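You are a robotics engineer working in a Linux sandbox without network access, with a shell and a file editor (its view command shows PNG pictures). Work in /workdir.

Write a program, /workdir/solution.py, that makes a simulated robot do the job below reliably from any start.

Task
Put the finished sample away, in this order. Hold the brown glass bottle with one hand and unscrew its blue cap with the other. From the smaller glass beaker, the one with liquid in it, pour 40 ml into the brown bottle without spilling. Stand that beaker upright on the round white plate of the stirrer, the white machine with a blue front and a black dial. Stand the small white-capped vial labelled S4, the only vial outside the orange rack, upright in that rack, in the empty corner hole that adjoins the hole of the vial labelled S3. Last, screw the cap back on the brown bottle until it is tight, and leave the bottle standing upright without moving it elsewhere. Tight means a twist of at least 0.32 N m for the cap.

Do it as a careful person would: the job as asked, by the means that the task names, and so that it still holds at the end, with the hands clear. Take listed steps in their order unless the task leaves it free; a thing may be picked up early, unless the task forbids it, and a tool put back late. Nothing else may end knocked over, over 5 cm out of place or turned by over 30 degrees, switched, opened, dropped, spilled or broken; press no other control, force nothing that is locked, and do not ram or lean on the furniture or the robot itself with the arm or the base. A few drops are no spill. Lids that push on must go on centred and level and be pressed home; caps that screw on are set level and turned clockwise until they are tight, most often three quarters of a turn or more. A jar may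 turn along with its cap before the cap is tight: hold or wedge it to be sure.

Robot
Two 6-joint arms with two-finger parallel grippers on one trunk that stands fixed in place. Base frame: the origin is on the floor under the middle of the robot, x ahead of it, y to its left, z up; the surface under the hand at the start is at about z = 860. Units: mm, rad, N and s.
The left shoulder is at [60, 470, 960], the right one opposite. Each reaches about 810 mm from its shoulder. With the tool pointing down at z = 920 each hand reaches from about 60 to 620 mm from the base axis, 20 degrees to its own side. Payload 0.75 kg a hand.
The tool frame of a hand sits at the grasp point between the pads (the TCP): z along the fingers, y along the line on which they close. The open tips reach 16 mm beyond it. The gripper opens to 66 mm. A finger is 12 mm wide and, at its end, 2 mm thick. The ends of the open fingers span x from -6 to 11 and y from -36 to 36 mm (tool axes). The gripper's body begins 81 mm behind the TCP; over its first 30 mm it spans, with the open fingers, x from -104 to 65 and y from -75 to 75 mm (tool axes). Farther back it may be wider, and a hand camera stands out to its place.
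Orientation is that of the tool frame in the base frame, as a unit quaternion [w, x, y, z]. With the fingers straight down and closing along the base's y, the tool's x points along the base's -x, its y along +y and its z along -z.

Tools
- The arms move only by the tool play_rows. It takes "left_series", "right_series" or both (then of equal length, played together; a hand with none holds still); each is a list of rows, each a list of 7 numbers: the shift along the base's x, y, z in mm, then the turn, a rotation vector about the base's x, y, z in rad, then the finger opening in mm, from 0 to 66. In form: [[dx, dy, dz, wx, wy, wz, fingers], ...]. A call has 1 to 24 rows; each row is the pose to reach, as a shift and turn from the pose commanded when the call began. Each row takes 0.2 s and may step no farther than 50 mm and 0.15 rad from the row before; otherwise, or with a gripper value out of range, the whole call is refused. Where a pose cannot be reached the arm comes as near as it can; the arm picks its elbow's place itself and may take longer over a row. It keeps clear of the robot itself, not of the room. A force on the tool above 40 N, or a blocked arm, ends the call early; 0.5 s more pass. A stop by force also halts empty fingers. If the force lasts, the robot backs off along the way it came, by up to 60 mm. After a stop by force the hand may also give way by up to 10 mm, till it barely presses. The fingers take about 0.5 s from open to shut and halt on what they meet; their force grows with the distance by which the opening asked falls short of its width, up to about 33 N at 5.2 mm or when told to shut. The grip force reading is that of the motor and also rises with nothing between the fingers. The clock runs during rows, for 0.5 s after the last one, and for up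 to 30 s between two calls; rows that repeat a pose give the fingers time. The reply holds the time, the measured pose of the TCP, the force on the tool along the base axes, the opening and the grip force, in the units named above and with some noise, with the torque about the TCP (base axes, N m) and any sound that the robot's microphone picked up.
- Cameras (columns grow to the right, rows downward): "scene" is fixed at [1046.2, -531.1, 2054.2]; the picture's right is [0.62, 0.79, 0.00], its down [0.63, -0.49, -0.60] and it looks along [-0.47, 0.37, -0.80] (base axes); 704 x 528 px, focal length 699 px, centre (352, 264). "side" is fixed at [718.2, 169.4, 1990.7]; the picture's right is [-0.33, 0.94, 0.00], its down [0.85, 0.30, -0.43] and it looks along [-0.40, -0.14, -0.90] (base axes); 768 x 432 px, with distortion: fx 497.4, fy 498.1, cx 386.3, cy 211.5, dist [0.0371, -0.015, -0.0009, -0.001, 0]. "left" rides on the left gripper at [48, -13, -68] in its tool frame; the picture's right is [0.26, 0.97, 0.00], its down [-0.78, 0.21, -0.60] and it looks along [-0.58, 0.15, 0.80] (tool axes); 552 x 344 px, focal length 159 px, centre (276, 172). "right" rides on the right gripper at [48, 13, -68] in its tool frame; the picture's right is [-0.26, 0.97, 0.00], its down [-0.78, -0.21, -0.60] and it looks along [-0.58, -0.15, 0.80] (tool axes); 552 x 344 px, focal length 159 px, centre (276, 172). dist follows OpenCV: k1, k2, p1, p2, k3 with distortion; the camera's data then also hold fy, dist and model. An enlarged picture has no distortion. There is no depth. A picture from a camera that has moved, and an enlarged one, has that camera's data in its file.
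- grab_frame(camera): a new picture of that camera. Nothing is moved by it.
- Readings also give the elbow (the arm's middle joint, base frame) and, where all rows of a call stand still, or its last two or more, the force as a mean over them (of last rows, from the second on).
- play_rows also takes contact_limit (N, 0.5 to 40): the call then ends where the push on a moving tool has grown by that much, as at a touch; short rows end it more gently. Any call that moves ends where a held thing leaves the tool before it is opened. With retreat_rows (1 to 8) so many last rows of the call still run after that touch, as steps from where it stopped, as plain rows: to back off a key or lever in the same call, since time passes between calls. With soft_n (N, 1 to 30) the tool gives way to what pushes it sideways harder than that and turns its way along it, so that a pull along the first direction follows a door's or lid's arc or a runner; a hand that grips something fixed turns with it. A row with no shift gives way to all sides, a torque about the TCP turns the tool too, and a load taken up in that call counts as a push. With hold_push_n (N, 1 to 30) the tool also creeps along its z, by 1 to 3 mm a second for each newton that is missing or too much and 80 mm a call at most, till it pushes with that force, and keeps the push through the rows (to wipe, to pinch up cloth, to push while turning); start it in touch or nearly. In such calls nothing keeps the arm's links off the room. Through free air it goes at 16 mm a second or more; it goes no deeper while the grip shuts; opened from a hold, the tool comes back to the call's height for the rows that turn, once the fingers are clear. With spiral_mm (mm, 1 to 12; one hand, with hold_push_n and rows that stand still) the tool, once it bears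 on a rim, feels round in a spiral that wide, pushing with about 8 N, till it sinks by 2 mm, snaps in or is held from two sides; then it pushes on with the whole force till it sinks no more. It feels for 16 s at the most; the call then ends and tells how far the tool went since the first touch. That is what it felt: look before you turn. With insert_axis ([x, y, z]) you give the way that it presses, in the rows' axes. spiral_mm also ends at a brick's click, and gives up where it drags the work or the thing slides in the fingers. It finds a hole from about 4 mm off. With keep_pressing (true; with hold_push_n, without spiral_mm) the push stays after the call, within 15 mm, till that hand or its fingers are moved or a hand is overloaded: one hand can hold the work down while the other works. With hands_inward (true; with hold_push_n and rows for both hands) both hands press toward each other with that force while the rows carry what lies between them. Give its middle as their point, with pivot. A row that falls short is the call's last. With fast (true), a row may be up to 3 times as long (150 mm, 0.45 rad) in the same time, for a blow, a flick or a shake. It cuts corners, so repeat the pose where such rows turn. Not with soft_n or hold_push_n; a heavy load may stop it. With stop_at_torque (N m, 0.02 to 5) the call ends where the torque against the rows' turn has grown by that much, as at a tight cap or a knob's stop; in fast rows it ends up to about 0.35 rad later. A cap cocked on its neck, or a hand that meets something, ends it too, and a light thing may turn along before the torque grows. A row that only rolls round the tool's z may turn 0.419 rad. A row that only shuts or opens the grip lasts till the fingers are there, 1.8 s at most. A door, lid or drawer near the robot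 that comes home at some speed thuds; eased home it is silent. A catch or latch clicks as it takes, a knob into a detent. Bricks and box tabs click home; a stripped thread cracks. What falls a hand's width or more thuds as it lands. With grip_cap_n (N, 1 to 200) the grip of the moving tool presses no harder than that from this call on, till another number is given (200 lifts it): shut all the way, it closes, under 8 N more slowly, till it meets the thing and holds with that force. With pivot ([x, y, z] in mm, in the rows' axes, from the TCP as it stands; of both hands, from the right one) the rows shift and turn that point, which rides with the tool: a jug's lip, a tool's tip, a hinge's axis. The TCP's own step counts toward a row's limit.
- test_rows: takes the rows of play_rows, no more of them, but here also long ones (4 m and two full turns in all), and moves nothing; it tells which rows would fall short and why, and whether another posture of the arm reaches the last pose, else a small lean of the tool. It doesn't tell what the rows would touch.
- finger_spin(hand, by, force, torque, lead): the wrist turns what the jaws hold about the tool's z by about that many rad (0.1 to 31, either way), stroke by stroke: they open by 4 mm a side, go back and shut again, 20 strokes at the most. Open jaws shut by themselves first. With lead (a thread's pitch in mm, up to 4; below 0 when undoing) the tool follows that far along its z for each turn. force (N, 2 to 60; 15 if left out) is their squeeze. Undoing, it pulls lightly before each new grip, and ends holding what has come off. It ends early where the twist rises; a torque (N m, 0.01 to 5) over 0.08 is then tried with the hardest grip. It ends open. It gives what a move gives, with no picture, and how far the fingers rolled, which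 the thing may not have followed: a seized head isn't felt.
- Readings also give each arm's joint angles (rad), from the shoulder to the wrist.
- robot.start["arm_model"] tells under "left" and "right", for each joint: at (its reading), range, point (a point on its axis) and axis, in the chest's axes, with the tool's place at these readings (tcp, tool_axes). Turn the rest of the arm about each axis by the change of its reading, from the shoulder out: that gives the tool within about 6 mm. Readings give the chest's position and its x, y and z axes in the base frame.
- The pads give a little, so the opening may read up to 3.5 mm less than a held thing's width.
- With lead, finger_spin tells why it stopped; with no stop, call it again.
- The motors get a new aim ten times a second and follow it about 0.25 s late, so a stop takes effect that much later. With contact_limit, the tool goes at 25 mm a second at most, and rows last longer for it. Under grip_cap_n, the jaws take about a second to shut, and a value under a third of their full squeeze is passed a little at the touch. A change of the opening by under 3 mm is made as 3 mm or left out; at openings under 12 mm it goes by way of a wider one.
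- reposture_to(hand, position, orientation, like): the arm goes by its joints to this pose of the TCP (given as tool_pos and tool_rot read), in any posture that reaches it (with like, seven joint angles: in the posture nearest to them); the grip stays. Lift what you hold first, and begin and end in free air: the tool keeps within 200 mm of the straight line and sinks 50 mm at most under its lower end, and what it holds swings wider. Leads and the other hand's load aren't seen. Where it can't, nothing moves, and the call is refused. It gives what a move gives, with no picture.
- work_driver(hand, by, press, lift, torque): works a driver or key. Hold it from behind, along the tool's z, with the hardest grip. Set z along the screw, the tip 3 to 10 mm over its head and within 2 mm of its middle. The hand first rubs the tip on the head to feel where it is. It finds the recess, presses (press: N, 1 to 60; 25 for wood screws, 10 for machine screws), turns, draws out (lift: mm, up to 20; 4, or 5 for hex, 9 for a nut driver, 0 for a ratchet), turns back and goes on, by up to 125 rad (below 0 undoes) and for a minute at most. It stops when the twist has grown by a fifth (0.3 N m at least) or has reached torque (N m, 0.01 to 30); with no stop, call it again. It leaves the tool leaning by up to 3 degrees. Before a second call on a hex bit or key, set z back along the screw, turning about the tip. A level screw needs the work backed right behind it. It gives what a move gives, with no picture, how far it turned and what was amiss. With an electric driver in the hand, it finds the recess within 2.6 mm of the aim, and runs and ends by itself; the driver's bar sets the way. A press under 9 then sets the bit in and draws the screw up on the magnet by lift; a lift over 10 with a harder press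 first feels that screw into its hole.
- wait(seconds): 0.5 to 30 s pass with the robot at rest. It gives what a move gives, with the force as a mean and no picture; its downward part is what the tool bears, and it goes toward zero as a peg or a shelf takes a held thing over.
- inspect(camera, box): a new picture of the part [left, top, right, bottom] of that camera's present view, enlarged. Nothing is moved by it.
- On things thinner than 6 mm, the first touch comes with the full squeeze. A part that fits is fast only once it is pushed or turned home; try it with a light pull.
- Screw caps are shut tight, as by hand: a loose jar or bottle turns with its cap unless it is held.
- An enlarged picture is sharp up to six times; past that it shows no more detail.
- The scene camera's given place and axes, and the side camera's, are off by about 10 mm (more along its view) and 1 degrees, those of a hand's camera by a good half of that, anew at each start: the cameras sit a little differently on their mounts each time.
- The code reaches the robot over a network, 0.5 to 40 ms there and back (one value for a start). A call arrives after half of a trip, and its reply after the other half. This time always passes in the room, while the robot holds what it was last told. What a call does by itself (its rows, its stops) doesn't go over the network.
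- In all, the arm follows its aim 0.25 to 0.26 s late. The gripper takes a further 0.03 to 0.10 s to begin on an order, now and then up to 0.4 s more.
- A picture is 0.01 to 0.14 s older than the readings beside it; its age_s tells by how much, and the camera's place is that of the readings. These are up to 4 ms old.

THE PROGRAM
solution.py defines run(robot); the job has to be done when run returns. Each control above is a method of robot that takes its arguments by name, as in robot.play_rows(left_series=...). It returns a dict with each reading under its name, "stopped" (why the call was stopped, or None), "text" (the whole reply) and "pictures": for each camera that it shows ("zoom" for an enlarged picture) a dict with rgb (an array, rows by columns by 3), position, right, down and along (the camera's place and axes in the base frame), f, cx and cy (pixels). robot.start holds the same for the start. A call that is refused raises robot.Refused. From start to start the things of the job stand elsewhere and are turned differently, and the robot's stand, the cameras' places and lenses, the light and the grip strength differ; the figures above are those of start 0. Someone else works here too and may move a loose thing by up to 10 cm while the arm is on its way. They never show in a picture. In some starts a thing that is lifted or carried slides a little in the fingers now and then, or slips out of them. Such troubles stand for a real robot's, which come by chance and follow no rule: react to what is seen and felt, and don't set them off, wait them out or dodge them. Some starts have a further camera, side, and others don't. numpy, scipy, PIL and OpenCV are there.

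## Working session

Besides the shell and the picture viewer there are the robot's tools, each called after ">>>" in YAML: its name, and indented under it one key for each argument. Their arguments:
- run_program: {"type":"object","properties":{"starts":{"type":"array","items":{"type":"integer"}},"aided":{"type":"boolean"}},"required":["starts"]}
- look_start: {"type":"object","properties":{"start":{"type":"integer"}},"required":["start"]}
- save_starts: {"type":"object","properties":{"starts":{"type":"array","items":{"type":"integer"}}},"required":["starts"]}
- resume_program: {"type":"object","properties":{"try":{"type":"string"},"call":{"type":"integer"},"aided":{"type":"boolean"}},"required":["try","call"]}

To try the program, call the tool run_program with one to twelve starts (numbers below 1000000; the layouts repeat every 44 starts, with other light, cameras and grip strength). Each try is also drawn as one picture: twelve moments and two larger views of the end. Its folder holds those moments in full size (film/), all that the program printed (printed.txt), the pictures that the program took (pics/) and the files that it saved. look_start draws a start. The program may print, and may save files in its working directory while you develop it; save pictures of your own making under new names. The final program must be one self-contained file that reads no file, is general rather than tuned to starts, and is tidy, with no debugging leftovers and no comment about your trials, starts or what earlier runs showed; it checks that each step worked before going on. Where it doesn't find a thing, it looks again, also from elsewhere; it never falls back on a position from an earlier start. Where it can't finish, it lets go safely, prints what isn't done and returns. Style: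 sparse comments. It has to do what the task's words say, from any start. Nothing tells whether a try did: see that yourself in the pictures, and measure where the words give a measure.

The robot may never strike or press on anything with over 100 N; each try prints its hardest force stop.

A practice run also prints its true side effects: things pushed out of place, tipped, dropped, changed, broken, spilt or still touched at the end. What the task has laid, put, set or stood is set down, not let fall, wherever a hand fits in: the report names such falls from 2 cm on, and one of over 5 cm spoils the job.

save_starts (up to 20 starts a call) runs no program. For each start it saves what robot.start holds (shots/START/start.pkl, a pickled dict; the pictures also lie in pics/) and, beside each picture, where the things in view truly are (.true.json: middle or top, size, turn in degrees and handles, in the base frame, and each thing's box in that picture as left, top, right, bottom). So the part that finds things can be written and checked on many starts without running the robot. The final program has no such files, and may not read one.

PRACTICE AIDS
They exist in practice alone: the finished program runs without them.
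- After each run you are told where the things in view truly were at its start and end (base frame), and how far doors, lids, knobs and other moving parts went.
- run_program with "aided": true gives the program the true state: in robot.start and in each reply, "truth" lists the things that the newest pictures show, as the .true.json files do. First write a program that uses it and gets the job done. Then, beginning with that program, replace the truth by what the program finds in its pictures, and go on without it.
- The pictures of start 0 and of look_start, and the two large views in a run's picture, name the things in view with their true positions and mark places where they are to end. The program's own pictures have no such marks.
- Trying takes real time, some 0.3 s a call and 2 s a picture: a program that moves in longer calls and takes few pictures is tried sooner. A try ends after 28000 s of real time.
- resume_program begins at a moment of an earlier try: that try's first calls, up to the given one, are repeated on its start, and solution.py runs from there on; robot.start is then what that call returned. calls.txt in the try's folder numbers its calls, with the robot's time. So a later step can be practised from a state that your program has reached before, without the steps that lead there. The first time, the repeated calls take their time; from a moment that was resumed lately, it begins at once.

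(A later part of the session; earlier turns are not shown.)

```bash
cd /workdir; cat src/d_things.py src/e_hand.py
```

```text
class Thing:
    """Something that stands on the bench: its outline as (radius, height) steps, its looks and its place."""

    name, outline, circles, edges = '', [], [], []
    spread = (10, 10, 2, 1e-5, 1e-5, 1e-5)
    likely, certain = 0.45, 0.4

    def __init__(self, place=None):
        self.place, self.axes = place, np.eye(3)

    def middle(self):
        return self.place + self.outline[-1][1] / 2 * UP

    def size(self):
        return float(np.hypot(self.outline[0][0], self.outline[-1][1] / 2)) + 10

    def gap(self, points):
        """Distance from the nearest of these points."""
        d = points - self.place
        out = np.hypot(d[:, 0], d[:, 1])
        return min(float(np.hypot(np.maximum(out - r, 0), np.maximum(d[:, 2] - h, 0)).min()) for r, h in self.outline)

    def search(self, plane, views, taken=()):
        """Look for it all over a plane."""
        for place, score in plane.search(views, self.circles, 8):
            if score > self.likely and all(other.gap(place[None]) > 0 for other in taken):
                self.place = place
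                return True
        return False

    def confirm(self, view, height=0.0):
        """Measure its place in a close picture, if it stands where it was thought to."""
        place, axes, share = fit([view], self.edges, at(self.place, height), self.axes, self.spread, (8, 4, 2, 1.3))
        if share[0] < self.certain or abs(place[2] - BENCH - height) > 7:
            return False
        self.place, self.axes = place, axes
        return True


def cap_edges(foot):
    return [Edge([ring(23.7, foot), ring(23.7, foot + 25), ring(23.1, foot + 26)], blueness, 15, hull=True)]


class Cap(Thing):
    name, outline = 'blue cap', [(23.5, 26)]
    circles, edges = [(23, 26, blueness, 25)], cap_edges(0)
    SEATED, LOOSE = 116.0, 120.0


class Bottle(Thing):
    name = 'brown bottle'
    MOUTH = 136.0
    BODY = [Edge([ring(35, 3), ring(35, 88), ring(17.5, 113)], darkness, 15, hull=True, keep=lambda p: p[:, 2] < 110)]
    NECK = [Edge([ring(17.5, 113), ring(17.5, MOUTH)], darkness, 12, hull=True, keep=lambda p: p[:, 2] > 116)]
    likely = 0.8

    def __init__(self):
        super().__init__()
        self.wear_cap(True)

    def wear_cap(self, capped):
        self.outline = [(35, 92), (28, 106), (23.5, 146) if capped else (17.5, self.MOUTH)]
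        self.edges = self.BODY + (cap_edges(Cap.SEATED) if capped else self.NECK)
        self.circles = [(35, 88, darkness, 30), (23, 142, blueness, 25) if capped else (35, 2, darkness, 30)]


class Beaker(Thing):
    name, outline = 'small beaker', [(28, 71)]
    RIM, BORE, HEIGHT, FLOOR = 26.2, 24.5, 70.0, 1.5
    ML_PER_MM = np.pi * BORE ** 2 / 1000
    circles = [(26, 70, darkness, 6, True)]
    edges = [Edge([ring(RIM, HEIGHT)], darkness, 6, width=1.3),
             Edge([ring(24.6, 0.3), ring(25.7, 2), ring(25.7, 66)], darkness, 4, width=0.8, hull=True, keep=lambda p: p[:, 2] < 60)]
    likely, certain = 0.38, 0.35

    def content(self, view):
        """Millilitres by the liquid's surface, or None if it does not show."""
        levels = np.arange(3, 62, 0.25)
        uv = view.project(self.place + ring(self.BORE, 0, 90) + levels[:, None, None] * UP)
        out = (np.roll(uv, -1, 1) - np.roll(uv, 1, 1))[..., ::-1] * [1, -1]
        out *= np.sign(((uv - uv.mean(1, keepdims=True)) * out).sum((1, 2), keepdims=True))
        out *= 0.8 * view.f / view.depth(self.middle()) / np.linalg.norm(out, axis=2, keepdims=True)
        wet = cv2.GaussianBlur(view.signal(wetness), (0, 0), 1.0)
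        score = np.tanh((view.sample(wet, uv - out) - view.sample(wet, uv + out)) / 15).mean(1)
        best = score.argmax()
        if score[best] < 0.3:
            return None
        weight = np.maximum(score - 0.6 * score[best], 0) * (np.abs(levels - levels[best]) < 3)
        return float(weight @ levels / weight.sum() - self.FLOOR) * self.ML_PER_MM

    def spout(self, view):
        """Bearing of the spout in a picture from above."""
        bearings, span = np.radians(np.arange(0, 360, 5.0)), np.radians(np.linspace(-12, 12, 9))
        dark = cv2.GaussianBlur(view.signal(darkness), (0, 0), 0.3 * view.f / view.depth(self.place + self.HEIGHT * UP))
        a = bearings[:, None] + span

        def shade(r):
            return view.sample(dark, view.project(self.place + np.dstack([r * np.cos(a), r * np.sin(a), 0 * a + self.HEIGHT])))

        def line(r):
            return np.tanh((shade(r) - (shade(r - 2.2) + shade(r + 2.2)) / 2) / 25).mean(1)

        return bearings[np.argmax(line(self.RIM + 3 - 7.8 * np.abs(span)) - line(self.RIM))]

    @classmethod
    def tilt_for(cls, content):
        """The tilt at which this much stays in the beaker."""
        x = (np.arange(200) / 100 - 0.995) * cls.BORE
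        tilts = np.radians(np.arange(88, 5, -0.25))[:, None]
        depth = np.maximum(cls.HEIGHT - cls.FLOOR - (cls.BORE - x) * np.tan(tilts) + 1.3 / np.cos(tilts), 0)
        return float(np.interp(content, depth @ np.sqrt(cls.BORE ** 2 - x ** 2) * cls.BORE / 50000, tilts[:, 0]))


class Vial(Thing):
    name, outline = 'vial S4', [(15, 60)]
    circles = [(14.7, 60, brightness, 8)]
    edges = [Edge([ring(14.7, 60)], brightness, 5, either=True)]
    likely, certain = 0.65, 0.6


class Plate(Thing):
    name, outline = "stirrer's plate", [(100, 70)]
    circles = [(67, 70, brightness, 6)]
    edges = [Edge([ring(67.2, 63.5), ring(67.2, 70)], brightness, 3, hull=True, either=True)]


class Rack(Thing):
    """Its x points to the back, away from the robot."""

    name, outline = 'orange rack', [(83, 65)]
    HOLES = [(x, y) for x in (-21, 21) for y in (-42, 0, 42)]
    TOP, FLOOR = 26.0, 4.0
    edges = [Edge([rectangle((0, 0), (94, 136), TOP, 30)], orangeness, 20)] + [
        Edge([rectangle(hole, (32, 32), 26, 6)], darkness, 6) for hole in HOLES]
    spread = (10, 10, 2, 1e-5, 1e-5, 0.1)
    likely, certain = 0.3, 0.25

    def hole(self, xy):
        return self.place + self.axes @ [*xy, self.FLOOR]

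    def gap(self, points):
        d = np.abs((points - self.place) @ self.axes) - [47, 68, self.TOP]
        vials = [Vial(self.hole(hole)).gap(points) for hole in self.HOLES]
        return min(float(np.linalg.norm(np.maximum(d, 0), axis=1).min()), *vials)

    def search(self, plane, views, taken=()):
        """Look for an orange rectangle of its size."""
        votes, count = 0, 0
        for view in views:
            flat, valid = plane.lay(view, orangeness, 22)
            if valid.any():
                orange = (flat > np.median(flat[valid]) + 70) & valid
                votes += cv2.morphologyEx(orange.astype(np.uint8), cv2.MORPH_CLOSE, np.ones((31, 31))) * valid
                count += valid.astype(int)
        share = (votes / np.maximum(count, 3)).astype(np.float32)
        s = np.arange(-66, 67) * plane.step
        found = []
        for heading in np.radians(np.arange(-88, 90, 4)):
            x, y = np.abs(np.dstack(np.meshgrid(s, s, indexing='ij')) @ rot_z(heading)[:2, :2]).transpose(2, 0, 1)
            inside = (x < 47) & (y < 68)
            around = (x < 62) & (y < 83) & ~inside
            score = cv2.filter2D(share, -1, (inside / inside.sum() - around / around.sum()).astype(np.float32))
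            found.append((*plane.peaks(score, 1)[0], heading))
        place, score, heading = max(found, key=lambda entry: entry[1])
        if score > self.likely:
            self.place, self.axes = place, rot_z(heading)
        return score > self.likely


def label_scores(view, foot):
    """How well the label of a vial reads as S1, S2 and S3."""
    a, z = np.meshgrid(bearing(view.p - foot) + np.arange(-20, 20, 0.25) / 14, np.arange(49, 25, -0.25))
    flat = view.sample(view.signal(darkness), view.project(foot + np.dstack([14 * np.cos(a), 14 * np.sin(a), z])))

    def ink(image):
        return cv2.GaussianBlur(image, (0, 0), 1.5) - cv2.GaussianBlur(image, (0, 0), 6)

    scores = []
    for digit in '123':
        best = -1
        for scale in (0.9, 1.0, 1.1):
            text = np.zeros((120, 160), np.uint8)
            cv2.putText(text, 'S', (12, 100), cv2.FONT_HERSHEY_SIMPLEX, 3.7, 255, 9)
            cv2.putText(text, digit, (86, 100), cv2.FONT_HERSHEY_SIMPLEX, 2.6, 255, 9)
            text = cv2.resize(text, None, fx=scale / 2, fy=0.5, interpolation=cv2.INTER_AREA).astype(np.float32)
            best = max(best, cv2.matchTemplate(ink(flat), ink(text), cv2.TM_CCOEFF_NORMED).max())
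        scores.append(float(best))
    return scores


class Slipped(Failed):
    """What a hand held has left it."""


def block(xs, ys, zs, step=14):
    grid = np.stack(np.meshgrid(*[np.linspace(a, b, 2 + int(abs(b - a) / step)) for a, b in (xs, ys, zs)]), -1).reshape(-1, 3)
    return grid[np.any((grid == grid.min(0)) | (grid == grid.max(0)), axis=1)]


class Hand(Arm):
    """An arm with its shape, what it holds, and moves that keep clear of the things around."""

    BODY = np.vstack([block((31, 65), (-30, 30), (-85, -51)), block((-104, -25), (-22, 22), (-125, -81)),
                      block((-22, 22), (-75, 75), (-111, -81)), block((-30, 30), (-30, 30), (-215, -111), 25)])
    FINGER = np.array([(x, y, 16 - d) for d in (0, 7, 14, 22, 30, 40, 52, 65, 80)
                       for x in np.linspace(-1 - 0.36 * min(d, 60), 8.5 + 0.33 * min(d, 65), 3)
                       for y in (0.1 * d, 3 + 0.42 * min(d, 55))])

    def __init__(self, robot, side, things):
        super().__init__(robot, side)
        self.things, self.other = things, None
        self.load = self.seat = self.load_width = self.home = None

    def cloud(self, q, width=None):
        """Points on hand, forearm and load."""
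        R, p, _, joints = self.chain(q + self.offsets(q))
        finger = self.FINGER + [0, (self.width if width is None else width) / 2, 0]
        points = [self.BODY, finger, finger * [1, -1, 1]]
        if self.load:
            radius, height = self.load.outline[-1]
            points.append(self.seat[1] + np.vstack([ring(radius, 0, 12), ring(radius, height, 12)]) @ self.seat[0].T)
        fore = np.linspace(joints[2], joints[3], 8)[:, None] + 32 * np.vstack([np.eye(3), -np.eye(3)])
        return np.vstack([p + np.vstack(points) @ R.T, fore.reshape(-1, 3)])

    def beside(self, q, width):
        """This hand for planning, with the other one at these joint readings."""
        hand = copy.copy(self)
        hand.other = copy.copy(self.other)
        hand.other.q, hand.other.width = q, width
        return hand

    def room(self, path, skip=(), width=None):
        """Least distance to the bench, the things on it and the other hand along joint readings."""
        points = np.vstack([self.cloud(q, width) for q in path])
        gaps = [thing.gap(points) for thing in self.things if thing.place is not None and thing is not self.load and thing not in skip]
        other = cKDTree(self.other.cloud(self.other.q)).query(points, distance_upper_bound=60)[0].min()
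        return min(*gaps, other - 5, points[:, 2].min() - BENCH + 8, 50)

    def cost(self, poses, skip=(), width=None):
        """What lack of room and of reach at these poses counts for."""
        path = self.trace(poses)
        room = 0 if path is None else self.room(path, skip, width)
        if room < 3:
            return np.inf
        return 0.1 * max(0, 20 - room) + 0.2 * max(0, 10 - room) + 0.04 * max(0, max(map(self.stretch, path)) - 570)

    def cheapest(self, options, skip=(), width=None):
        """Of (cost, poses, ...) the cheapest, with its whole cost."""
        found, least = None, np.inf
        for option in sorted(options, key=lambda option: option[0]):
            if option[0] >= least:
                break
            cost = option[0] + self.cost(option[1], skip, width)
            if cost < least:
                found, least = option, cost
        if found is None:
            raise Failed(f'the {self.side} hand has no room or reach')
        return least, *found[1:]

    def best(self, options, skip=(), width=None):
        return self.cheapest(options, skip, width)[1:]

    def play(self, aims, grip=None, **options):
        stop = super().play(aims, grip, **options)
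        if self.load and self.grip == 0 and (self.width < self.load_width - 8 or 'left the' in (stop or '')):
            thing, self.load = self.load, None
            thing.place = at(self.pose()[1], 0)
            raise Slipped(f'the {thing.name} slipped from the {self.side} hand')
        return stop

    def raised(self, q, lift):
        """Joint readings with the tool higher, drawn back as far as its reach needs."""
        R, p = self.pose(q)
        for back in np.arange(0, 200, 20):
            higher = self.solve(R, p + lift * UP - back * level(q[0]), q)
            if higher is not None and self.stretch(higher) < max(575, self.stretch(q) + 2):
                return higher
        return q

    def travel(self, goal, speed=180.0):
        """Go to joint readings, over whatever is in the way."""
        if goal is None:
            raise Failed(f'the {self.side} hand does not reach so far')
        for _ in range(3):
            wanted = min(30, self.room([self.q]) - 2, self.room([goal]) - 2)
            routes = []
            for first, last in ((0, 0), (60, 0), (0, 60), (60, 60), (130, 60), (60, 130), (130, 130), (200, 200)):
                stops = [self.raised(q, lift) for q, lift in ((self.q, first), (goal, last)) if lift] + [goal]
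                path = np.vstack([np.linspace(a, b, 3 + int(12 * np.abs(b - a).max())) for a, b in zip([self.q] + stops, stops)])
                routes.append((self.room(path), stops))
                if routes[-1][0] >= wanted:
                    break
            room, stops = max(routes, key=lambda route: route[0])
            if room < min(wanted, 8):
                raise Failed(f'the {self.side} hand finds no free way')
            if not any(self.swing(q, speed, rest=int(q is goal)) for q in stops) and np.abs(self.q - goal).max() < 0.1:
                return
        raise Failed(f'the {self.side} arm is held up')

    def go(self, R, p, speed=180.0):
        self.travel(self.solve(R, p), speed)

    def reach(self, R, p, speed=60.0):
        """A straight move that has to arrive."""
        for _ in range(2):
            if not self.line(R, p, speed) and norm(self.pose()[1] - p) < 12:
                return
        raise Failed(f'the {self.side} hand is held up')

    def along(self, poses, **options):
        """Pass through true poses, one a row."""
        path = self.trace(poses, self.q)
        if path is None:
            raise Failed(f'the {self.side} hand does not reach so far')
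        return self.follow(path, **options)

    def shut(self, name, least, most):
        self.fingers(0, rest=2)
        if not least < self.width < most:
            width = self.width
            self.fingers(OPEN)
            raise Failed(f'the fingers shut to {width:.0f} mm on the {name}')

    def take(self, thing, heading, height, foot=None):
        """Note how an upright thing sits in the shut fingers, which hold it at this height."""
        foot = thing.place if foot is None else foot
        R, p = self.pose()
        up = unit(R.T @ UP * [1, 0, 1])
        middle = R.T @ (foot + height * UP - p) * [1, 0, 1]
        ahead = R.T @ level(heading)
        ahead = unit(ahead - up * (ahead @ up))
        self.load, self.load_width, self.home = thing, self.width, (heading, foot)
        self.seat = np.column_stack([ahead, np.cross(up, ahead), up]), middle - height * up

    def carried(self):
        """Axes and foot of the load."""
        R, p = self.pose()
        return R @ self.seat[0], p + R @ self.seat[1]

    def carrying(self, axes, foot):
        """The tool's pose that gives the load these axes and this foot."""
        R = axes @ self.seat[0].T
        return R, foot - R @ self.seat[1]

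    def review(self):
        """Measure how the load sits now."""
        (axes, foot), thing = self.carried(), self.load
        view = self.look(foot + axes[:, 2] * thing.outline[-1][1] / 2, thing.size())
        fit([view], thing.edges, foot, axes, (3, 3, 3, 0.05, 0.05, 0.05), (6, 3, 1.5))

    def sink(self, axes, foot, rows=5):
        """Lower the load straight; gives how far above its aim it has stayed."""
        self.nudge(*self.carrying(axes, foot), [0.25, 0.25, 1.0], 0.03, self.seat[1], rows)
        return self.carried()[1][2] - foot[2]

    def put(self, heading, foot, opening=OPEN):
        """Set the load down and open the fingers."""
        axes = rot_z(heading)
        self.reach(*self.carrying(axes, foot + 12 * UP))
        self.settle(*self.carrying(axes, foot + 10 * UP), across=2.0, height=3.0, point=self.seat[1], tries=3)
        for depth in (4, 8, 12):
            if self.sink(axes, foot - depth * UP) > 1.8:
                break
        self.let_go(opening)

    def let_go(self, opening=OPEN):
        if self.load:
            self.load.place, self.load = self.carried()[1], None
        self.play([self.q + 0.3 * self.lag])
        self.fingers(opening, rest=2)
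```

```bash
cd /workdir; cat src/f_job.py src/g_bottle.py
```

```text
class Job:
    """The bench, the two hands and the ways of finding things that all steps share."""

    def __init__(self, robot):
        self.robot = robot
        self.things = Bottle(), Cap(), Beaker(), Vial(), Rack(), Plate()
        self.bottle, self.cap, self.beaker, self.vial, self.rack, self.plate = self.things
        self.left, self.right = self.hands = Hand(robot, 'left', self.things), Hand(robot, 'right', self.things)
        self.left.other, self.right.other = self.right, self.left
        self.bench = Bench(robot, self.hands)

    def pictures(self, hand, stops):
        views = []
        for q in stops:
            if q is not None and hand.room([q]) > 25:
                hand.travel(q, speed=220)
                views.append(hand.look())
        return views

    def rest(self, hand):
        """Lift a hand and draw it back to its own side."""
        self.rise(hand)
        heading = -0.15 * np.sign(hand.base[1])
        hand.go(facing(heading, 1.2), at(hand.base + 260 * level(heading), 290), speed=220)

    @staticmethod
    def rise(hand, height=200):
        lift = BENCH + height - hand.pose()[1][2]
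        if lift > 10:
            hand.reach(*hand.pose(hand.raised(hand.q, lift)), speed=120)

    def survey(self):
        for hand in self.hands:
            hand.travel(self.bench.parking(hand), speed=220)
        self.bench.draw()
        taken = []
        for hand in (self.right, self.left):
            views = self.pictures(hand, self.bench.tour(hand))
            self.rest(hand)
            if not self.bench.calibrate(hand, views):
                raise Failed(f'the {hand.side} arm could not be calibrated')
            taken += [(hand, view) for view in views]
        views = [view.placed(*hand.eye(view.q)) for hand, view in taken] + [self.bench.overview]
        plane = Plane((240, -600), (880, 420))
        for thing, hand in ((self.rack, self.left), (self.plate, self.right), (self.bottle, self.right),
                            (self.beaker, self.right), (self.vial, self.left)):
            if not thing.search(plane, views, self.others(thing)):
                self.search(hand, thing)
                self.rest(hand)

    def others(self, thing):
        return [other for other in self.things if other is not thing and other.place is not None]

    def search(self, hand, thing):
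        """Look for a thing from above: round its last place, then all over the bench."""
        self.rise(hand)
        if thing.place is not None:
            toward = bearing(thing.place - hand.base)
            spots = [at(thing.place - back * level(toward + swerve), 240) for back, swerve in ((170, -0.6), (90, 0), (170, 0.6))]
            views = self.pictures(hand, [hand.solve(facing(bearing(thing.place - p), 1.1), p) for p in spots])
            views.append(self.bench.zoom(thing.middle(), 170))
            if thing.search(Plane(thing.place[:2] - 200, thing.place[:2] + 200), views, self.others(thing)):
                return
        views = self.pictures(hand, self.bench.tour(hand))
        self.rest(hand)
        if not thing.search(Plane((240, -600), (880, 420)), views + [self.bench.mosaic()], self.others(thing)):
            raise Failed(f'the {thing.name} is not to be found')

    @staticmethod
    def viewpoint(hand, thing, height=190):
        """A pose from which a hand looks down at a thing from before it."""
        toward = bearing(thing.place - hand.base)
        options = [(back / 100, [(facing(toward, 0.9), at(thing.place - back * level(toward), height))]) for back in range(70, 300, 20)]
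        return hand.best(options)[0][0]

    def inspect(self, hand, thing, plan):
        """Measure a thing from the viewpoints of a plan; if it is not there, find it and plan anew."""
        for _ in range(3):
            viewpoints, *rest = plan()
            views = []
            for R, p in viewpoints:
                hand.go(R, p)
                views.append(hand.look(thing.middle(), thing.size()))
                if not thing.confirm(views[-1]):
                    break
            else:
                return views, *rest
            self.search(hand, thing)
        raise Failed(f'the {thing.name} does not show clearly')

    def set_aside(self, hand):
        """Stand the load where it was taken from the bench, or else on a free spot near the front."""
        thing, (heading, home) = hand.load, hand.home
        spots = [(0.0, heading, home)] if home[2] < BENCH + 10 else []
        for x in self.rack.place[0] - np.array([230, 200, 170]):
            for y in np.sign(hand.base[1]) * np.arange(160, 560, 30):
                spot = at((x, y), 0)
                nearest = min(other.gap(spot[None]) for other in self.others(thing))
                way = apart(spot, self.beaker.place - 110 * level(bearing(self.beaker.place - hand.base)))
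                cost = 3 + max(0, 130 - nearest) / 20 + max(0, 120 - way) / 20 + apart(spot, home) / 500
                spots.append((cost, heading + bearing(spot - hand.base) - bearing(home - hand.base), spot))
        poses, heading, spot = hand.best([(cost, [hand.carrying(rot_z(a), p + h * UP) for h in (50, 10)], a, p) for cost, a, p in spots])
        hand.go(*poses[0], speed=140)
        hand.put(heading, spot)
        self.rise(hand, 110)

    def withdraw(self):
        """Set down what is carried, let go and draw both hands back; tells whether that went well."""
        clear = True
        for hand in sorted(self.hands, key=lambda hand: -hand.pose()[1][2]):
            try:
                if hand.load:
                    self.set_aside(hand)
                if hand.grip == 0:
                    hand.let_go()
                self.rest(hand)
            except (Failed, self.robot.Refused) as trouble:
                print(f'While withdrawing: {trouble}.')
                clear = False
        return clear


class CapWork:
    """One hand holds the bottle by its shoulder, the other works the cap."""

    HOLD, GRIP, LOOSELY = 104.0, 141.0, 56.0

    def __init__(self, job):
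        self.job, self.bottle, self.cap = job, job.bottle, job.cap
        self.holder = self.turner = self.pitch = self.ends = self.neck = self.axis = None

    def strokes(self, hand):
        """The steepest pitch of a hand that allows long strokes, and the headings at their ends."""
        top = at(self.bottle.place, self.GRIP)
        toward = bearing(top - hand.base)
        for pitch in np.pi / 2 - np.array([0.0, 0.2, 0.35, 0.5, 0.62, 0.75]):
            longest, run = [], []
            for heading in toward + (np.arange(-2.9, 2.95, 0.1) if pitch > 1.5 else np.arange(-1.0, 1.05, 0.05)):
                q = hand.solve(facing(heading, pitch), top)
                free = q is not None and hand.stretch(q) < 584 and hand.room([q], [self.bottle], self.LOOSELY) > 2
                run = run + [heading] if free else []
                longest = max(longest, run, key=len)
            if longest and longest[-1] - longest[0] > 1.15:
                middle, half = (longest[0] + longest[-1]) / 2, min((longest[-1] - longest[0]) / 2, 1.35)
                q = hand.solve(facing(middle, pitch), top + 32 * UP)
                if q is not None and hand.stretch(q) < 588:
                    return pitch, (middle - half, middle + half)
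        raise Failed('the cap is out of reach')

    def picks(self, hand, pitch):
        """Ways for a hand to take the cap from the bench, with their costs."""
        place = self.cap.place
        for swerve in np.arange(-2.8, 2.9, 0.2) if pitch > 1.5 else np.arange(-0.8, 0.9, 0.2):
            heading = bearing(place - hand.base) + swerve
            yield abs(swerve) / 2, [(facing(heading, pitch), at(place, h)) for h in (75, 45, 22)], heading

    def plan(self, holder):
        """Cost and poses of the best way for this hand to reach round the bottle and leave room for the other."""
        place, ways = self.bottle.place, []
        for swerve in np.arange(-0.9, 0.95, 0.15):
            for pitch in (0.0, 0.15, 0.3, 0.4):
                R = facing(bearing(place - holder.base) + swerve, pitch)
                poses = [(R, at(place, self.HOLD) - s * R[:, 2]) for s in (75, 50, 25, 4)]
                ways.append((0.7 * abs(swerve) + 2 * pitch + holder.cost(poses, [self.bottle], OPEN), poses))
        least, best = np.inf, None
        for cost, poses in sorted(ways, key=lambda way: way[0])[:14]:
            if cost >= least:
                break
            try:
                pitch, ends = self.strokes(holder.other.beside(holder.solve(*poses[-1]), 57))
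                if self.cap.place is not None:
                    holder.other.best(self.picks(holder.other, pitch), [self.cap], OPEN)
            except Failed:
                continue
            cost += 3 * (np.pi / 2 - pitch) + 0.7 * (2.7 - ends[1] + ends[0])
            if cost < least:
                least, best = cost, poses
        return least, best

    def plan_hold(self):
        _, poses = self.plan(self.holder)
        if poses is None:
            raise Failed('the hands cannot both reach the bottle')
        return [self.job.viewpoint(self.holder, self.bottle), poses[0]], poses[0][0]

    def hold(self):
        hand = self.holder = min(self.job.hands, key=lambda hand: self.plan(hand)[0])
        self.turner = hand.other
        hand.fingers(OPEN, rest=0)
        _, R = self.job.inspect(hand, self.bottle, self.plan_hold)
        p = self.bottle.place + self.HOLD * UP - 4 * R[:, 2]
        hand.settle(R, p - 66 * R[:, 2], across=2.0, tries=3)
        hand.reach(R, p, speed=45)
        hand.settle(R, p, across=1.0, height=1.5)
        hand.shut(self.bottle.name, 49, 62)
        self.neck = self.bottle.place
        self.pitch, self.ends = self.strokes(self.turner)

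    def release(self):
        hand = self.holder
        hand.let_go()
        R, p = hand.pose()
        hand.reach(R, p - 70 * R[:, 2] + 8 * UP)
        self.job.rest(hand)

    def stroke(self, by, **options):
        """Turn the hand about the cap's axis, anticlockwise from above."""
        hand = self.turner
        R, p = hand.pose()
        axis = R @ facing(0, self.pitch)[2]
        rows = int(np.ceil(abs(by) / (0.13 if self.pitch > 1.5 else 0.07)))
        return hand.along([(turn(s * by * axis) @ R, p) for s in np.arange(1, rows + 1) / rows], **options)

    def heading(self):
        """Where in its stroke the turning hand is."""
        middle = np.mean(self.ends)
        return middle + wrap(bearing(self.turner.pose()[0][:, 1]) - np.pi / 2 - middle)

    def grip(self, heading):
        """Take the cap anew at this heading."""
        hand = self.turner
        if hand.grip != self.LOOSELY:
            hand.let_go(self.LOOSELY)
        if abs(heading - self.heading()) > 0.05:
            self.stroke(heading - self.heading())
        hand.settle(facing(heading, self.pitch), self.axis + self.GRIP * UP, across=0.8, height=1.3, tries=4)
        hand.shut(self.cap.name, 42, 49)

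    def seen_cap(self, height):
        """Foot and tilt of a cap about this high on the bottle's axis, in the holding hand's picture."""
        view = self.holder.look(at(self.bottle.place, 138), 45)
        foot, axes, share = fit([view], cap_edges(0), self.neck + height * UP, spread=(4, 4, 6, 0.05, 0.05, 1e-5), reaches=(8, 4, 2, 1.2))
        if share[0] < 0.2:
            raise Failed('the cap does not show over the bottle')
        return foot, np.arccos(min(axes[2, 2], 1))

    def come_down(self):
        """Put the turning hand's open fingers round the cap on the bottle."""
        hand, R = self.turner, facing(np.mean(self.ends), self.pitch)
        hand.fingers(self.LOOSELY, rest=0)
        hand.go(R, at(self.bottle.place, self.GRIP + 32))
        if not self.bottle.confirm(hand.look(self.bottle.middle(), self.bottle.size())):
            raise Failed('the cap does not show from above')
        self.axis = self.bottle.place
        hand.settle(R, self.axis + (self.GRIP + 22) * UP, across=1.5, height=4, tries=3)
        hand.reach(R, self.axis + self.GRIP * UP, speed=35)

    def unscrew(self):
        """Turn the cap till it follows a light pull, and lift it off."""
        hand, middle = self.turner, np.mean(self.ends)
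        self.come_down()
        seated, _ = self.seen_cap(Cap.SEATED)
        turned = 0.0
        for enough in (8.0, 11.0, 15.0):
            while turned < enough:
                self.grip(self.ends[0])
                start = self.heading()
                self.stroke(self.ends[1] - start)
                turned += max(self.heading() - start, 0.5)
            self.grip(middle)
            foot = self.axis + Cap.LOOSE * UP
            hand.take(self.cap, middle, 15, foot)
            hand.sink(rot_z(middle), foot + 9 * UP)
            if self.seen_cap(Cap.LOOSE + 7)[0][2] > seated[2] + 8.5:
                hand.reach(*hand.carrying(rot_z(middle), foot + 32 * UP), speed=35)
                self.bottle.wear_cap(False)
                return
            hand.sink(rot_z(middle), foot)
            hand.load = None
        raise Failed('the cap does not come off')

    def open(self):
        if self.cap.place is None:
            self.hold()
            self.unscrew()
            self.job.set_aside(self.turner)
            self.release()

    def plan_pick(self):
        poses, heading = self.turner.best(self.picks(self.turner, self.pitch), [self.cap], OPEN)
        return poses[:1], heading

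    def pick_cap(self):
        hand = self.turner
        hand.fingers(OPEN, rest=0)
        _, heading = self.job.inspect(hand, self.cap, self.plan_pick)
        R, p = facing(heading, self.pitch), self.cap.place + 22 * UP
        hand.reach(R, p, speed=40)
        hand.settle(R, p, across=1.0, height=1.3)
        hand.shut(self.cap.name, 42, 49)
        self.cap.confirm(hand.look(self.cap.middle(), 35))
        hand.take(self.cap, heading, 15)
        hand.reach(R, p + 50 * UP)

    def refit(self):
        """Set the cap level on the neck, guided by the holding hand's camera."""
        hand, axes = self.turner, rot_z(np.mean(self.ends))
        view = self.holder.look(at(self.bottle.place, 125), 35)
        self.neck, _, _ = fit([view], Bottle.NECK, self.bottle.place, spread=(4, 4, 3, 1e-5, 1e-5, 1e-5), reaches=(5, 2.5, 1.2))
        self.pick_cap()
        above = Bottle.MOUTH + 6
        foot = at(self.neck, above)
        hand.go(*hand.carrying(axes, foot + 12 * UP))
        hand.review()
        for _ in range(4):
            for _ in range(4):
                hand.settle(*hand.carrying(axes, foot), across=0.5, height=2.0, point=hand.seat[1])
                miss = self.neck + above * UP - self.seen_cap(above)[0]
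                foot = hand.carried()[1] + miss
                if norm(miss[:2]) < 0.7:
                    break
            if hand.sink(axes, foot - 12 * UP, rows=8) < 2.5:
                break
            hand.sink(axes, foot)
        else:
            raise Failed('the cap does not go over the neck')
        hand.sink(axes, foot - (above - Cap.LOOSE) * UP)
        self.axis = at(hand.carried()[1], foot[2] - BENCH - above)
        hand.let_go(self.LOOSELY)
        self.cap.place = None
        self.bottle.wear_cap(True)
        self.seen_cap(Cap.LOOSE)

    def twist(self):
        """The torque on the cap, from the part of the reading that the last joint gives."""
        hand = self.turner
        return abs(hand.pose()[0][:, 2] @ hand.reply[hand.side + '_ft_torque']) / np.sin(self.pitch)

    def tighten(self):
        turned = 0.0
        while turned < 14:
            self.grip(self.ends[1])
            start = self.heading()
            if self.stroke(self.ends[0] - start, stop_at_torque=0.3):
                for _ in range(12):
                    if self.twist() > 0.7:
                        return
                    if self.heading() < self.ends[0] - 0.1:
                        break
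                    self.stroke(-0.06)
            turned += max(start - self.heading(), 1.0)
            self.seen_cap(Cap.SEATED + 2)
        raise Failed('the cap does not get tight')

    def close(self):
        self.hold()
        if self.cap.place is None:
            self.come_down()
        else:
            self.refit()
        self.tighten()
        self.turner.let_go(self.LOOSELY)
        self.job.rest(self.turner)
        self.seen_cap(Cap.SEATED)
        self.release()
```

```bash
cd /workdir; cat src/h_beaker.py src/i_vial.py src/z_run.py dev/harness.py dev/inst.py dev/dbg.py
```

```text
class Pouring:
    """The right hand pours in stages, reading the beaker's level on the bench between them."""

    WANTED, GRIP, PITCH = 40.0, 38.0, np.radians(35)

    def __init__(self, job):
        self.job, self.hand, self.beaker, self.bottle = job, job.right, job.beaker, job.bottle
        self.full = self.spout = None

    def viewpoints(self, heading):
        place = at(self.beaker.place, 0)
        return [(facing(heading, 1.45), place + 125 * UP + 10 * level(heading)),
                (facing(heading, 1.0), place + 112 * UP - 48 * level(heading))]

    def grasp_way(self, heading, place):
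        R = facing(heading, self.PITCH)
        return [(R, place + self.GRIP * UP - back * level(heading) + up * UP) for back, up in ((60, 35), (45, 12), (20, 4), (0, 0))]

    def plan_look(self):
        toward = bearing(self.beaker.place - self.hand.base)
        return self.hand.best([(abs(swerve), self.viewpoints(toward + swerve)) for swerve in np.arange(-1.2, 1.3, 0.2)], width=OPEN)

    def measure(self):
        """How much is in the beaker, by two pictures from the hand and one from the scene camera."""
        self.hand.fingers(OPEN, rest=0)
        views, = self.job.inspect(self.hand, self.beaker, self.plan_look)
        place, amounts = self.beaker.place, []
        for view in [self.job.bench.zoom(self.beaker.middle(), 55)] + views:
            if self.beaker.confirm(view):
                amounts.append(self.beaker.content(view))
                if view is views[0]:
                    self.spout = self.beaker.spout(view)
        self.beaker.place = place
        amounts = [amount for amount in amounts if amount is not None]
        if not amounts:
            raise Failed('the level in the beaker does not show')
        return float(np.median(amounts))

    def pouring(self, side, direction, tilt, up=0.0):
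        """Axes and foot of the beaker when it pours over the rim at this side of the hand, into this direction."""
        axes = turn(tilt * np.cross(UP, level(direction))) @ rot_z(direction - side)
        lip = at(self.bottle.place, Bottle.MOUTH + 7 + min(25, 11 / np.tan(max(tilt, 0.1))) + up) - 6 * level(direction)
        return axes, lip - axes @ (Beaker.RIM * level(side) + Beaker.HEIGHT * UP)

    def plan_pour(self):
        """Heading of the grasp, side of the rim to pour over (clear of the spout) and direction to pour in."""
        hand, place = self.hand, self.beaker.place
        toward, onward = bearing(place - hand.base), bearing(self.bottle.place - hand.base)
        seat = facing(0, self.PITCH)
        plans = []
        for side in np.arange(-1.0, 1.1, 0.25):
            ways = []
            for direction in onward + side + np.arange(-1.2, 1.3, 0.15):
                tipped = [self.pouring(side, direction, tilt) for tilt in (0.6, 0.9, 1.2, 1.47)]
                ways.append((0.5 * abs(direction - side - onward) + 0.8 * abs(side),
                             [(axes @ seat, foot + self.GRIP * axes[:, 2]) for axes, foot in tipped], direction))
            grasps = [(abs(swerve), self.grasp_way(toward + swerve, place), toward + swerve) for swerve in np.arange(-0.9, 1.0, 0.15)
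                      if abs(wrap(toward + swerve + side - self.spout)) > 0.8]
            try:
                first, _, heading = hand.cheapest(grasps, [self.beaker], OPEN)
                second, _, direction = hand.cheapest(ways, [self.beaker], 52)
            except Failed:
                continue
            plans.append((first + second, heading, side, direction))
        if not plans:
            raise Failed('there is no room to pour')
        return min(plans)[1:]

    def grasp(self, heading):
        hand = self.hand
        way = self.grasp_way(heading, self.beaker.place)
        hand.go(*way[0], speed=120)
        hand.reach(*way[1])
        hand.settle(*way[1], across=2.0, height=3.0, tries=3)
        hand.reach(*way[3], speed=45)
        hand.settle(*way[3], across=1.2, height=2.0)
        hand.shut(self.beaker.name, 48, 56)
        hand.take(self.beaker, heading, self.GRIP)
        hand.review()

    def back_off(self, heading):
        R, p = self.hand.pose()
        self.hand.reach(R, p - 48 * level(heading) + 24 * UP)
        self.hand.reach(R, p - 65 * level(heading) + 60 * UP, speed=100)

    def tip(self, side, direction, start, end):
        """Tilt the beaker slowly over the bottle's mouth and back; gives the tilt reached."""
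        hand = self.hand

        def pose(tilt, up=0.0):
            return hand.carrying(*self.pouring(side, direction, tilt, up))

        hand.go(*pose(0.5, 20), speed=140)
        hand.review()
        copy.copy(self.bottle).confirm(hand.look(self.bottle.middle(), self.bottle.size()))
        lip = hand.seat[1] + hand.seat[0] @ (Beaker.RIM * level(side) + Beaker.HEIGHT * UP)
        hand.along([pose(0.5 + s * (start - 0.5), 20 - 20 * s) for s in hand.eased(8)])
        hand.settle(*pose(start), across=1.5, height=2.5, point=lip, tries=4)
        hand.review()
        hand.along([pose(tilt) for tilt in np.linspace(start, end, int((end - start) / 0.008) + 2)[1:]], rest=5)
        hand.read(self.job.robot.wait(seconds=5))
        reached = np.arccos(hand.carried()[0][2, 2])
        hand.review()
        hand.along([pose(end + s * (0.5 - end), 20 * s ** 2) for s in hand.eased(10)])
        return reached

    def pour(self):
        hand, job = self.hand, self.job
        job.inspect(hand, self.bottle, lambda: ([job.viewpoint(hand, self.bottle, 200)],))
        content = self.measure()
        self.full = content if self.full is None else self.full
        offset = 0.0
        for _ in range(5):
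            missing = self.WANTED - (self.full - content)
            if missing < 1.5:
                return
            aim = content - (missing - 7 if missing > 20 else missing - 0.3)
            heading, side, direction = self.plan_pour()
            home = self.beaker.place
            self.grasp(heading)
            hand.reach(*hand.carrying(rot_z(heading), home + 40 * UP))
            start, end = Beaker.tilt_for(content) + offset - 0.1, Beaker.tilt_for(aim) + offset
            reached = self.tip(side, direction, start, end)
            hand.go(*hand.carrying(rot_z(heading), home + 40 * UP), speed=140)
            hand.put(heading, home)
            self.back_off(heading)
            content = self.measure()
            offset = reached - Beaker.tilt_for(content)
        raise Failed('the amount is not right')

    def stand(self):
        hand, job, plate = self.hand, self.job, self.job.plate
        job.inspect(hand, plate, lambda: ([job.viewpoint(hand, plate, 210)],))
        job.inspect(hand, self.beaker, self.plan_look)
        home = self.beaker.place
        headings = bearing(home - hand.base) + np.arange(-0.9, 1.0, 0.15)
        _, heading = hand.best([(abs(a - headings[6]), self.grasp_way(a, home), a) for a in headings], [self.beaker], OPEN)
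        self.grasp(heading)
        hand.reach(*hand.carrying(rot_z(heading), home + 135 * UP), speed=100)
        heading, foot = bearing(plate.place - hand.base), plate.place + 70 * UP
        axes = rot_z(heading)
        hand.go(*hand.carrying(axes, foot + 65 * UP - 170 * level(heading)), speed=140)
        hand.reach(*hand.carrying(axes, foot + 45 * UP - 30 * level(heading)), speed=90)
        hand.review()
        hand.put(heading, foot)
        self.back_off(heading)
        hand.reach(facing(heading, 0.9), hand.pose()[1] - 30 * level(heading) + 30 * UP, speed=100)
        if not self.beaker.confirm(hand.look(self.beaker.middle(), 80), 70) or apart(self.beaker.place, plate.place) > 35:
            raise Failed('the beaker is not seen standing on the plate')
        job.rest(hand)


class Racking:
    """The left hand, camera on top, stands the vial in the rack."""

    GRIP = 58.0

    def __init__(self, job):
        self.job, self.hand, self.vial, self.rack = job, job.left, job.vial, job.rack
        self.hole = self.pitch = None

    def plan_read(self):
        hand, rack = self.hand, self.rack
        ahead = bearing(rack.axes[:, 0])
        return hand.best([(abs(swerve + 0.3) + (back - 90) / 100, [(facing(ahead + swerve, 1.0), at(rack.place - back * level(ahead + swerve), 135))])
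                          for swerve in np.arange(-0.7, 0.3, 0.2) for back in (90, 120, 150)])

    def choose_hole(self):
        """The back corner behind the front corner's vial that reads S3."""
        (view,), = self.job.inspect(self.hand, self.rack, self.plan_read)
        view = self.hand.look(self.rack.place + self.rack.axes @ [-21, 0, 40], 50)
        leads = {}
        for y in (-42, 42):
            one, _, three = label_scores(view, self.rack.hole((-21, y)) - Rack.FLOOR * UP)
            leads[y] = three - one
        if abs(leads[42] - leads[-42]) < 0.1:
            raise Failed('the labels in the rack cannot be read')
        self.hole = 21, max(leads, key=leads.get)

    def tool(self, heading, pitch, foot):
        return facing(heading, pitch, np.pi), foot + self.GRIP * UP - 7 * level(heading)

    def plan_insert(self):
        hand, foot = self.hand, self.rack.hole(self.hole)
        toward = bearing(foot - hand.base)
        options = [(3 * (0.9 - pitch) + abs(swerve - 0.2), [self.tool(toward + swerve, pitch, foot + h * UP) for h in (72, 30)], toward + swerve, pitch)
                   for pitch in np.arange(0.5, 0.91, 0.1) for swerve in (-0.3, -0.2, 0.2, 0.3)]
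        poses, heading, pitch = hand.best(options, width=30)
        return poses[:1], heading, pitch

    def plan_pick(self):
        hand, foot = self.hand, at(self.vial.place, 0)
        toward = bearing(foot - hand.base)
        options = [(abs(swerve - 0.2), [self.tool(toward + swerve, self.pitch, foot + h * UP - b * level(toward + swerve)) for h, b in ((45, 20), (25, 10), (0, 0))],
                    toward + swerve) for swerve in np.r_[-1.2:-0.15:0.15, 0.2:1.3:0.15]]
        poses, heading = hand.best(options, [self.vial], 46)
        return poses[:1], heading

    def stow(self):
        hand, job = self.hand, self.job
        if self.hole is None:
            self.choose_hole()
        _, inward, self.pitch = job.inspect(hand, self.rack, self.plan_insert)
        job.rise(hand)
        hand.fingers(46, rest=0)
        _, heading = job.inspect(hand, self.vial, self.plan_pick)
        R, p = self.tool(heading, self.pitch, self.vial.place)
        hand.reach(R, p, speed=40)
        hand.settle(R, p, across=1.0, height=1.5)
        hand.shut(self.vial.name, 25, 32)
        self.vial.confirm(hand.look(self.vial.place + 60 * UP, 25))
        hand.take(self.vial, heading, 54)
        hand.reach(R, p + 40 * UP)
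        axes, foot = rot_z(inward), self.rack.hole(self.hole)
        hand.go(*hand.carrying(axes, foot + 72 * UP))
        hand.settle(*hand.carrying(axes, foot + 66 * UP), across=2.0, height=4, point=hand.seat[1], tries=3)
        hand.review()
        hand.reach(*hand.carrying(axes, foot + 30 * UP), speed=30)
        self.rack.confirm(hand.look(self.rack.middle(), 90))
        foot = self.rack.hole(self.hole)
        hand.settle(*hand.carrying(axes, foot + 27 * UP), across=0.6, height=2.0, point=hand.seat[1])
        hand.sink(axes, foot + 14 * UP, rows=8)
        hand.sink(axes, foot + 1 * UP)
        hand.let_go(37)
        R, p = hand.pose()
        hand.reach(R, p + 35 * UP - 10 * level(inward), speed=40)
        self.vial.confirm(hand.look(self.vial.middle(), 50), Rack.FLOOR)
        hand.reach(R, p + 90 * UP - 70 * level(inward), speed=100)
        job.rest(hand)


def run(robot):
    job = Job(robot)
    job.survey()


import pickle, os, time, sys
np.set_printoptions(precision=1,suppress=True,linewidth=200)
class Log:
    def __init__(s,robot):
        s.r=robot; s.start=robot.start; s.Refused=robot.Refused; s.n=0; s.last=robot.start; s.truth={}
        s.add('start',{},robot.start)
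    def add(s,n,kw,o):
        o2=dict(o); o2['pictures']={c:{k:v for k,v in p.items() if k!='rgb'} for c,p in o.get('pictures',{}).items()}
        for t in o.get('truth',[])[::-1]: s.truth[t['name']]=t
        s.vial=s.truth.get('sample vial')
        with open('log.pkl','ab') as f: pickle.dump(dict(call=n,kw=kw,out=o2,n=s.n),f)
    def __getattr__(s,n):
        if n.startswith('__'): raise AttributeError(n)
        def f(**kw):
            o=getattr(s.r,n)(**kw); s.n+=1; s.add(n,kw,o)
            if 'left_tool_pos' in o: s.last=o
            return o
        return f
class _P(pickle.Pickler):
    def persistent_id(s,o):
        if isinstance(o,Log): return 'robot'
        if isinstance(o,Edge):
            for k,e in enumerate(Bottle.BODY+Bottle.NECK):
                if o is e: return 'edg:%d'%k
        if isinstance(o,(type,type(save))) and o.__name__ in globals() and globals()[o.__name__] is o and o.__module__==__name__: return 'cls:'+o.__name__
class _U(pickle.Unpickler):
    def persistent_load(s,i): return s.robot if i=='robot' else (Bottle.BODY+Bottle.NECK)[int(i[4:])] if i[:3]=='edg' else globals()[i[4:]]
def save(r,name,obj):
    with open(name+'.st','wb') as f: _P(f).dump((r.n,obj))
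def restore(r,path):
    with open('/workdir/runs/'+path+'.st' if path[0]!='/' else path,'rb') as f:
        u=_U(f); u.robot=r; n,obj=u.load()
    if r is not None: r.n=n
    return obj
def keep(name,view):
    with open(name+'.vw','wb') as f: _P(f).dump((0,view))
def shot(name,view): cv2.imwrite(name+'.png',view.rgb[...,::-1]); keep(name,view)
def tr(r,*names):
    r.grab_frame(camera='scene')
    return ' '.join('%s %s y%d t%d'%(n[:6],[int(x) for x in r.truth[n]['centre']],r.truth[n]['yaw'],r.truth[n]['tilt']) for n in names)
def ft(a): return np.r_[a.reply[a.side+'_ft_force']],'T%+.2f'%a.reply[a.side+'_ft_torque'][2]
def extra(o): return [l for l in o['text'].split('\n') if not l.startswith(('left_','right_','chest','t:')) and 'joints allow' not in l]


import inspect as _insp, traceback
G={}
def drawfit(v,edges,p,R=np.eye(3),reach=1.5,scale=1.0):
    im=cv2.resize(v.rgb,None,fx=scale,fy=scale,interpolation=cv2.INTER_CUBIC).copy(); place=lambda c:p+c@R.T
    def dots(uv,col,r):
        for q in uv*scale-.5:
            if abs(q).max()<5000: cv2.circle(im,(int(q[0]*16),int(q[1]*16)),r,col,-1,cv2.LINE_AA,4)
    for e in edges:
        dots(v.project(place(e.points(lambda c:v.project(place(c))))),(255,0,0),12)
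        dots(e.seek(v,place,reach)[1],(0,255,0),12)
    return im
def say(*a):
    r=G['r']; print('[%d t%.0f]'%(r.n,r.last.get('t',0)),*a,flush=True,file=G.setdefault('f',None) or G.update(f=open('log.txt','a')) or G['f'])
def who(k=2,n=2): return '<'.join(f.function for f in _insp.stack()[k:k+n])
TN={'Bottle':('lab bottle',68),'Cap':('cap',13),'Beaker':('small beaker',36),'Vial':('sample vial',28),'Plate':('stirrer plate',70)}
def true_of(name):
    t=G['r'].truth.get(name)
    if name=='sample vial': t=G['r'].vial
    return None if t is None else np.array(t.get('centre',t.get('top')),float)
_fit=fit
def fit(views,edges,p,R=np.eye(3),*a,**k):
    out=_fit(views,edges,p,R,*a,**k)
    fr=_insp.stack()[1]; me=fr.frame.f_locals.get('self'); w=who(2,3); cl=type(me).__name__
    if cl=='CapWork': cl='Cap' if edges[0].signal is blueness else 'Bottle'
    if cl=='Pouring': cl='Beaker'
    if cl=='Racking': cl='Vial'
    if cl=='Hand': cl=type(me.load).__name__; w+=' turned %s'%np.degrees(turn_of(out[1]@R.T))
    e=''
    if cl in TN and true_of(TN[cl][0]) is not None: e='err %s'%(out[0]+out[1][:,2]*TN[cl][1]-true_of(TN[cl][0]))
    say('fit',cl,w,'sh',' '.join('%.2f'%s for s in out[2]),out[0]-[0,0,BENCH],'moved',out[0]-p,'tilt%.1f'%np.degrees(np.arccos(min(1,out[1][2,2]))),e)
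    G['k']=G.get('k',0)+1; name='f%03d_%d_%s'%(G['r'].n,G['k'],cl)
    cv2.imwrite(name+'.jpg',drawfit(views[-1],edges,out[0],out[1])[...,::-1])
    if G.get('keep'):
        v=copy.copy(views[-1]); v.signals={}; v.fit=(p,R,out); keep(name,v)
    return out
_play=Arm.play
def _p(self,aims,grip=None,**o):
    s=_play(self,aims,grip,**o)
    if s or extra(self.reply)[1:] or G.get('verbose'): say(self.side,who(3,4),'stop:',s,*ft(self),'w%.1f'%self.width,self.pose()[1]-[0,0,BENCH],extra(self.reply))
    return s
Arm.play=_p
def watch(cls,name,after):
    f=getattr(cls,name)
    def g(self,*a,**k):
        out=f(self,*a,**k); m=after(self,out,*a); m and say(cls.__name__+'.'+name,m); return out
    setattr(cls,name,g)
def fmt(*a): return ' '.join('%.2f'%x if isinstance(x,(float,np.floating)) else str(x) for x in a)
def light(job):
    for v in [job.bench.given,job.bench.overview]+[s[1] for s in job.bench.sightings]: v.signals.clear()
    for s in job.bench.sightings: s[1].rgb=s[1].rgb[:1,:1].copy()
import sys; sys.path.insert(0,'/workdir/dev')
from prog import *
import prog, glob
def view(path):
    with open(path if path[0]=='/' else '/workdir/runs/'+path+'.vw','rb') as f:
        u=prog._U(f); u.robot=None; v=u.load()[1]; v.signals={}; return v
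def logs(run):
    out=[]
    with open('/workdir/runs/'+run+'/log.pkl','rb') as f:
        while True:
            try: out.append(pickle.load(f))
            except EOFError: return out
def circ(c,r,n=90):
    a=np.linspace(0,2*np.pi,n); return np.array(c)+r*np.c_[np.cos(a),np.sin(a),0*a]
def overlay(v,curves,scale=1,col=(255,0,0)):
    im=cv2.resize(v.rgb,None,fx=scale,fy=scale,interpolation=cv2.INTER_CUBIC).copy()
    for c in curves:
        for p in v.project(c)*scale-.5: 
            if abs(p).max()<5000: cv2.circle(im,(int(p[0]*16),int(p[1]*16)),10,col,-1,cv2.LINE_AA,4)
    return im
def show(ims,cols=3,w=640,out='/workdir/v/a.png'):
    ims=[cv2.resize(i,(w,int(i.shape[0]*w/i.shape[1])),interpolation=cv2.INTER_AREA) for i in ims]; h=max(i.shape[0] for i in ims)
    W=np.zeros((h*((len(ims)+cols-1)//cols),w*min(cols,len(ims)),3),np.uint8)
    for k,i in enumerate(ims): W[k//cols*h:k//cols*h+i.shape[0],k%cols*w:k%cols*w+w]=i if i.ndim==3 else i[...,None]
    cv2.imwrite(out,W[...,::-1])
DS=[2,3,5,11,13,14,16,19,25,31,35]
def data(s):
    b,L,R,D=restore(None,'020_start%d/data'%s); A={'left':L,'right':R}
    def fresh(v): v.signals={}; return v
    for a,v in D['cal']: fresh(v)
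    D['views']=[fresh(v.placed(*A[a].eye(v.q))) for a,v in D['cal']]+[fresh(b.overview)]
    for k in ('ks','br','bl','rack','vial','label'):
        if k in D: fresh(D[k])
    for v in D['k']: fresh(v)
    return b,L,R,D
def drawfit(v,edges,p,R=np.eye(3),reach=1.5,scale=1.5):
    im=cv2.resize(v.rgb,None,fx=scale,fy=scale,interpolation=cv2.INTER_CUBIC).copy(); place=lambda c:p+c@R.T
    def dots(uv,col,r):
        for q in uv*scale-.5:
            if abs(q).max()<5000: cv2.circle(im,(int(q[0]*16),int(q[1]*16)),r,col,-1,cv2.LINE_AA,4)
    for e in edges:
        dots(v.project(place(e.points(lambda c:v.project(place(c))))),(255,0,0),14)
        dots(e.seek(v,place,reach)[1],(0,255,0),14)
    return im
```

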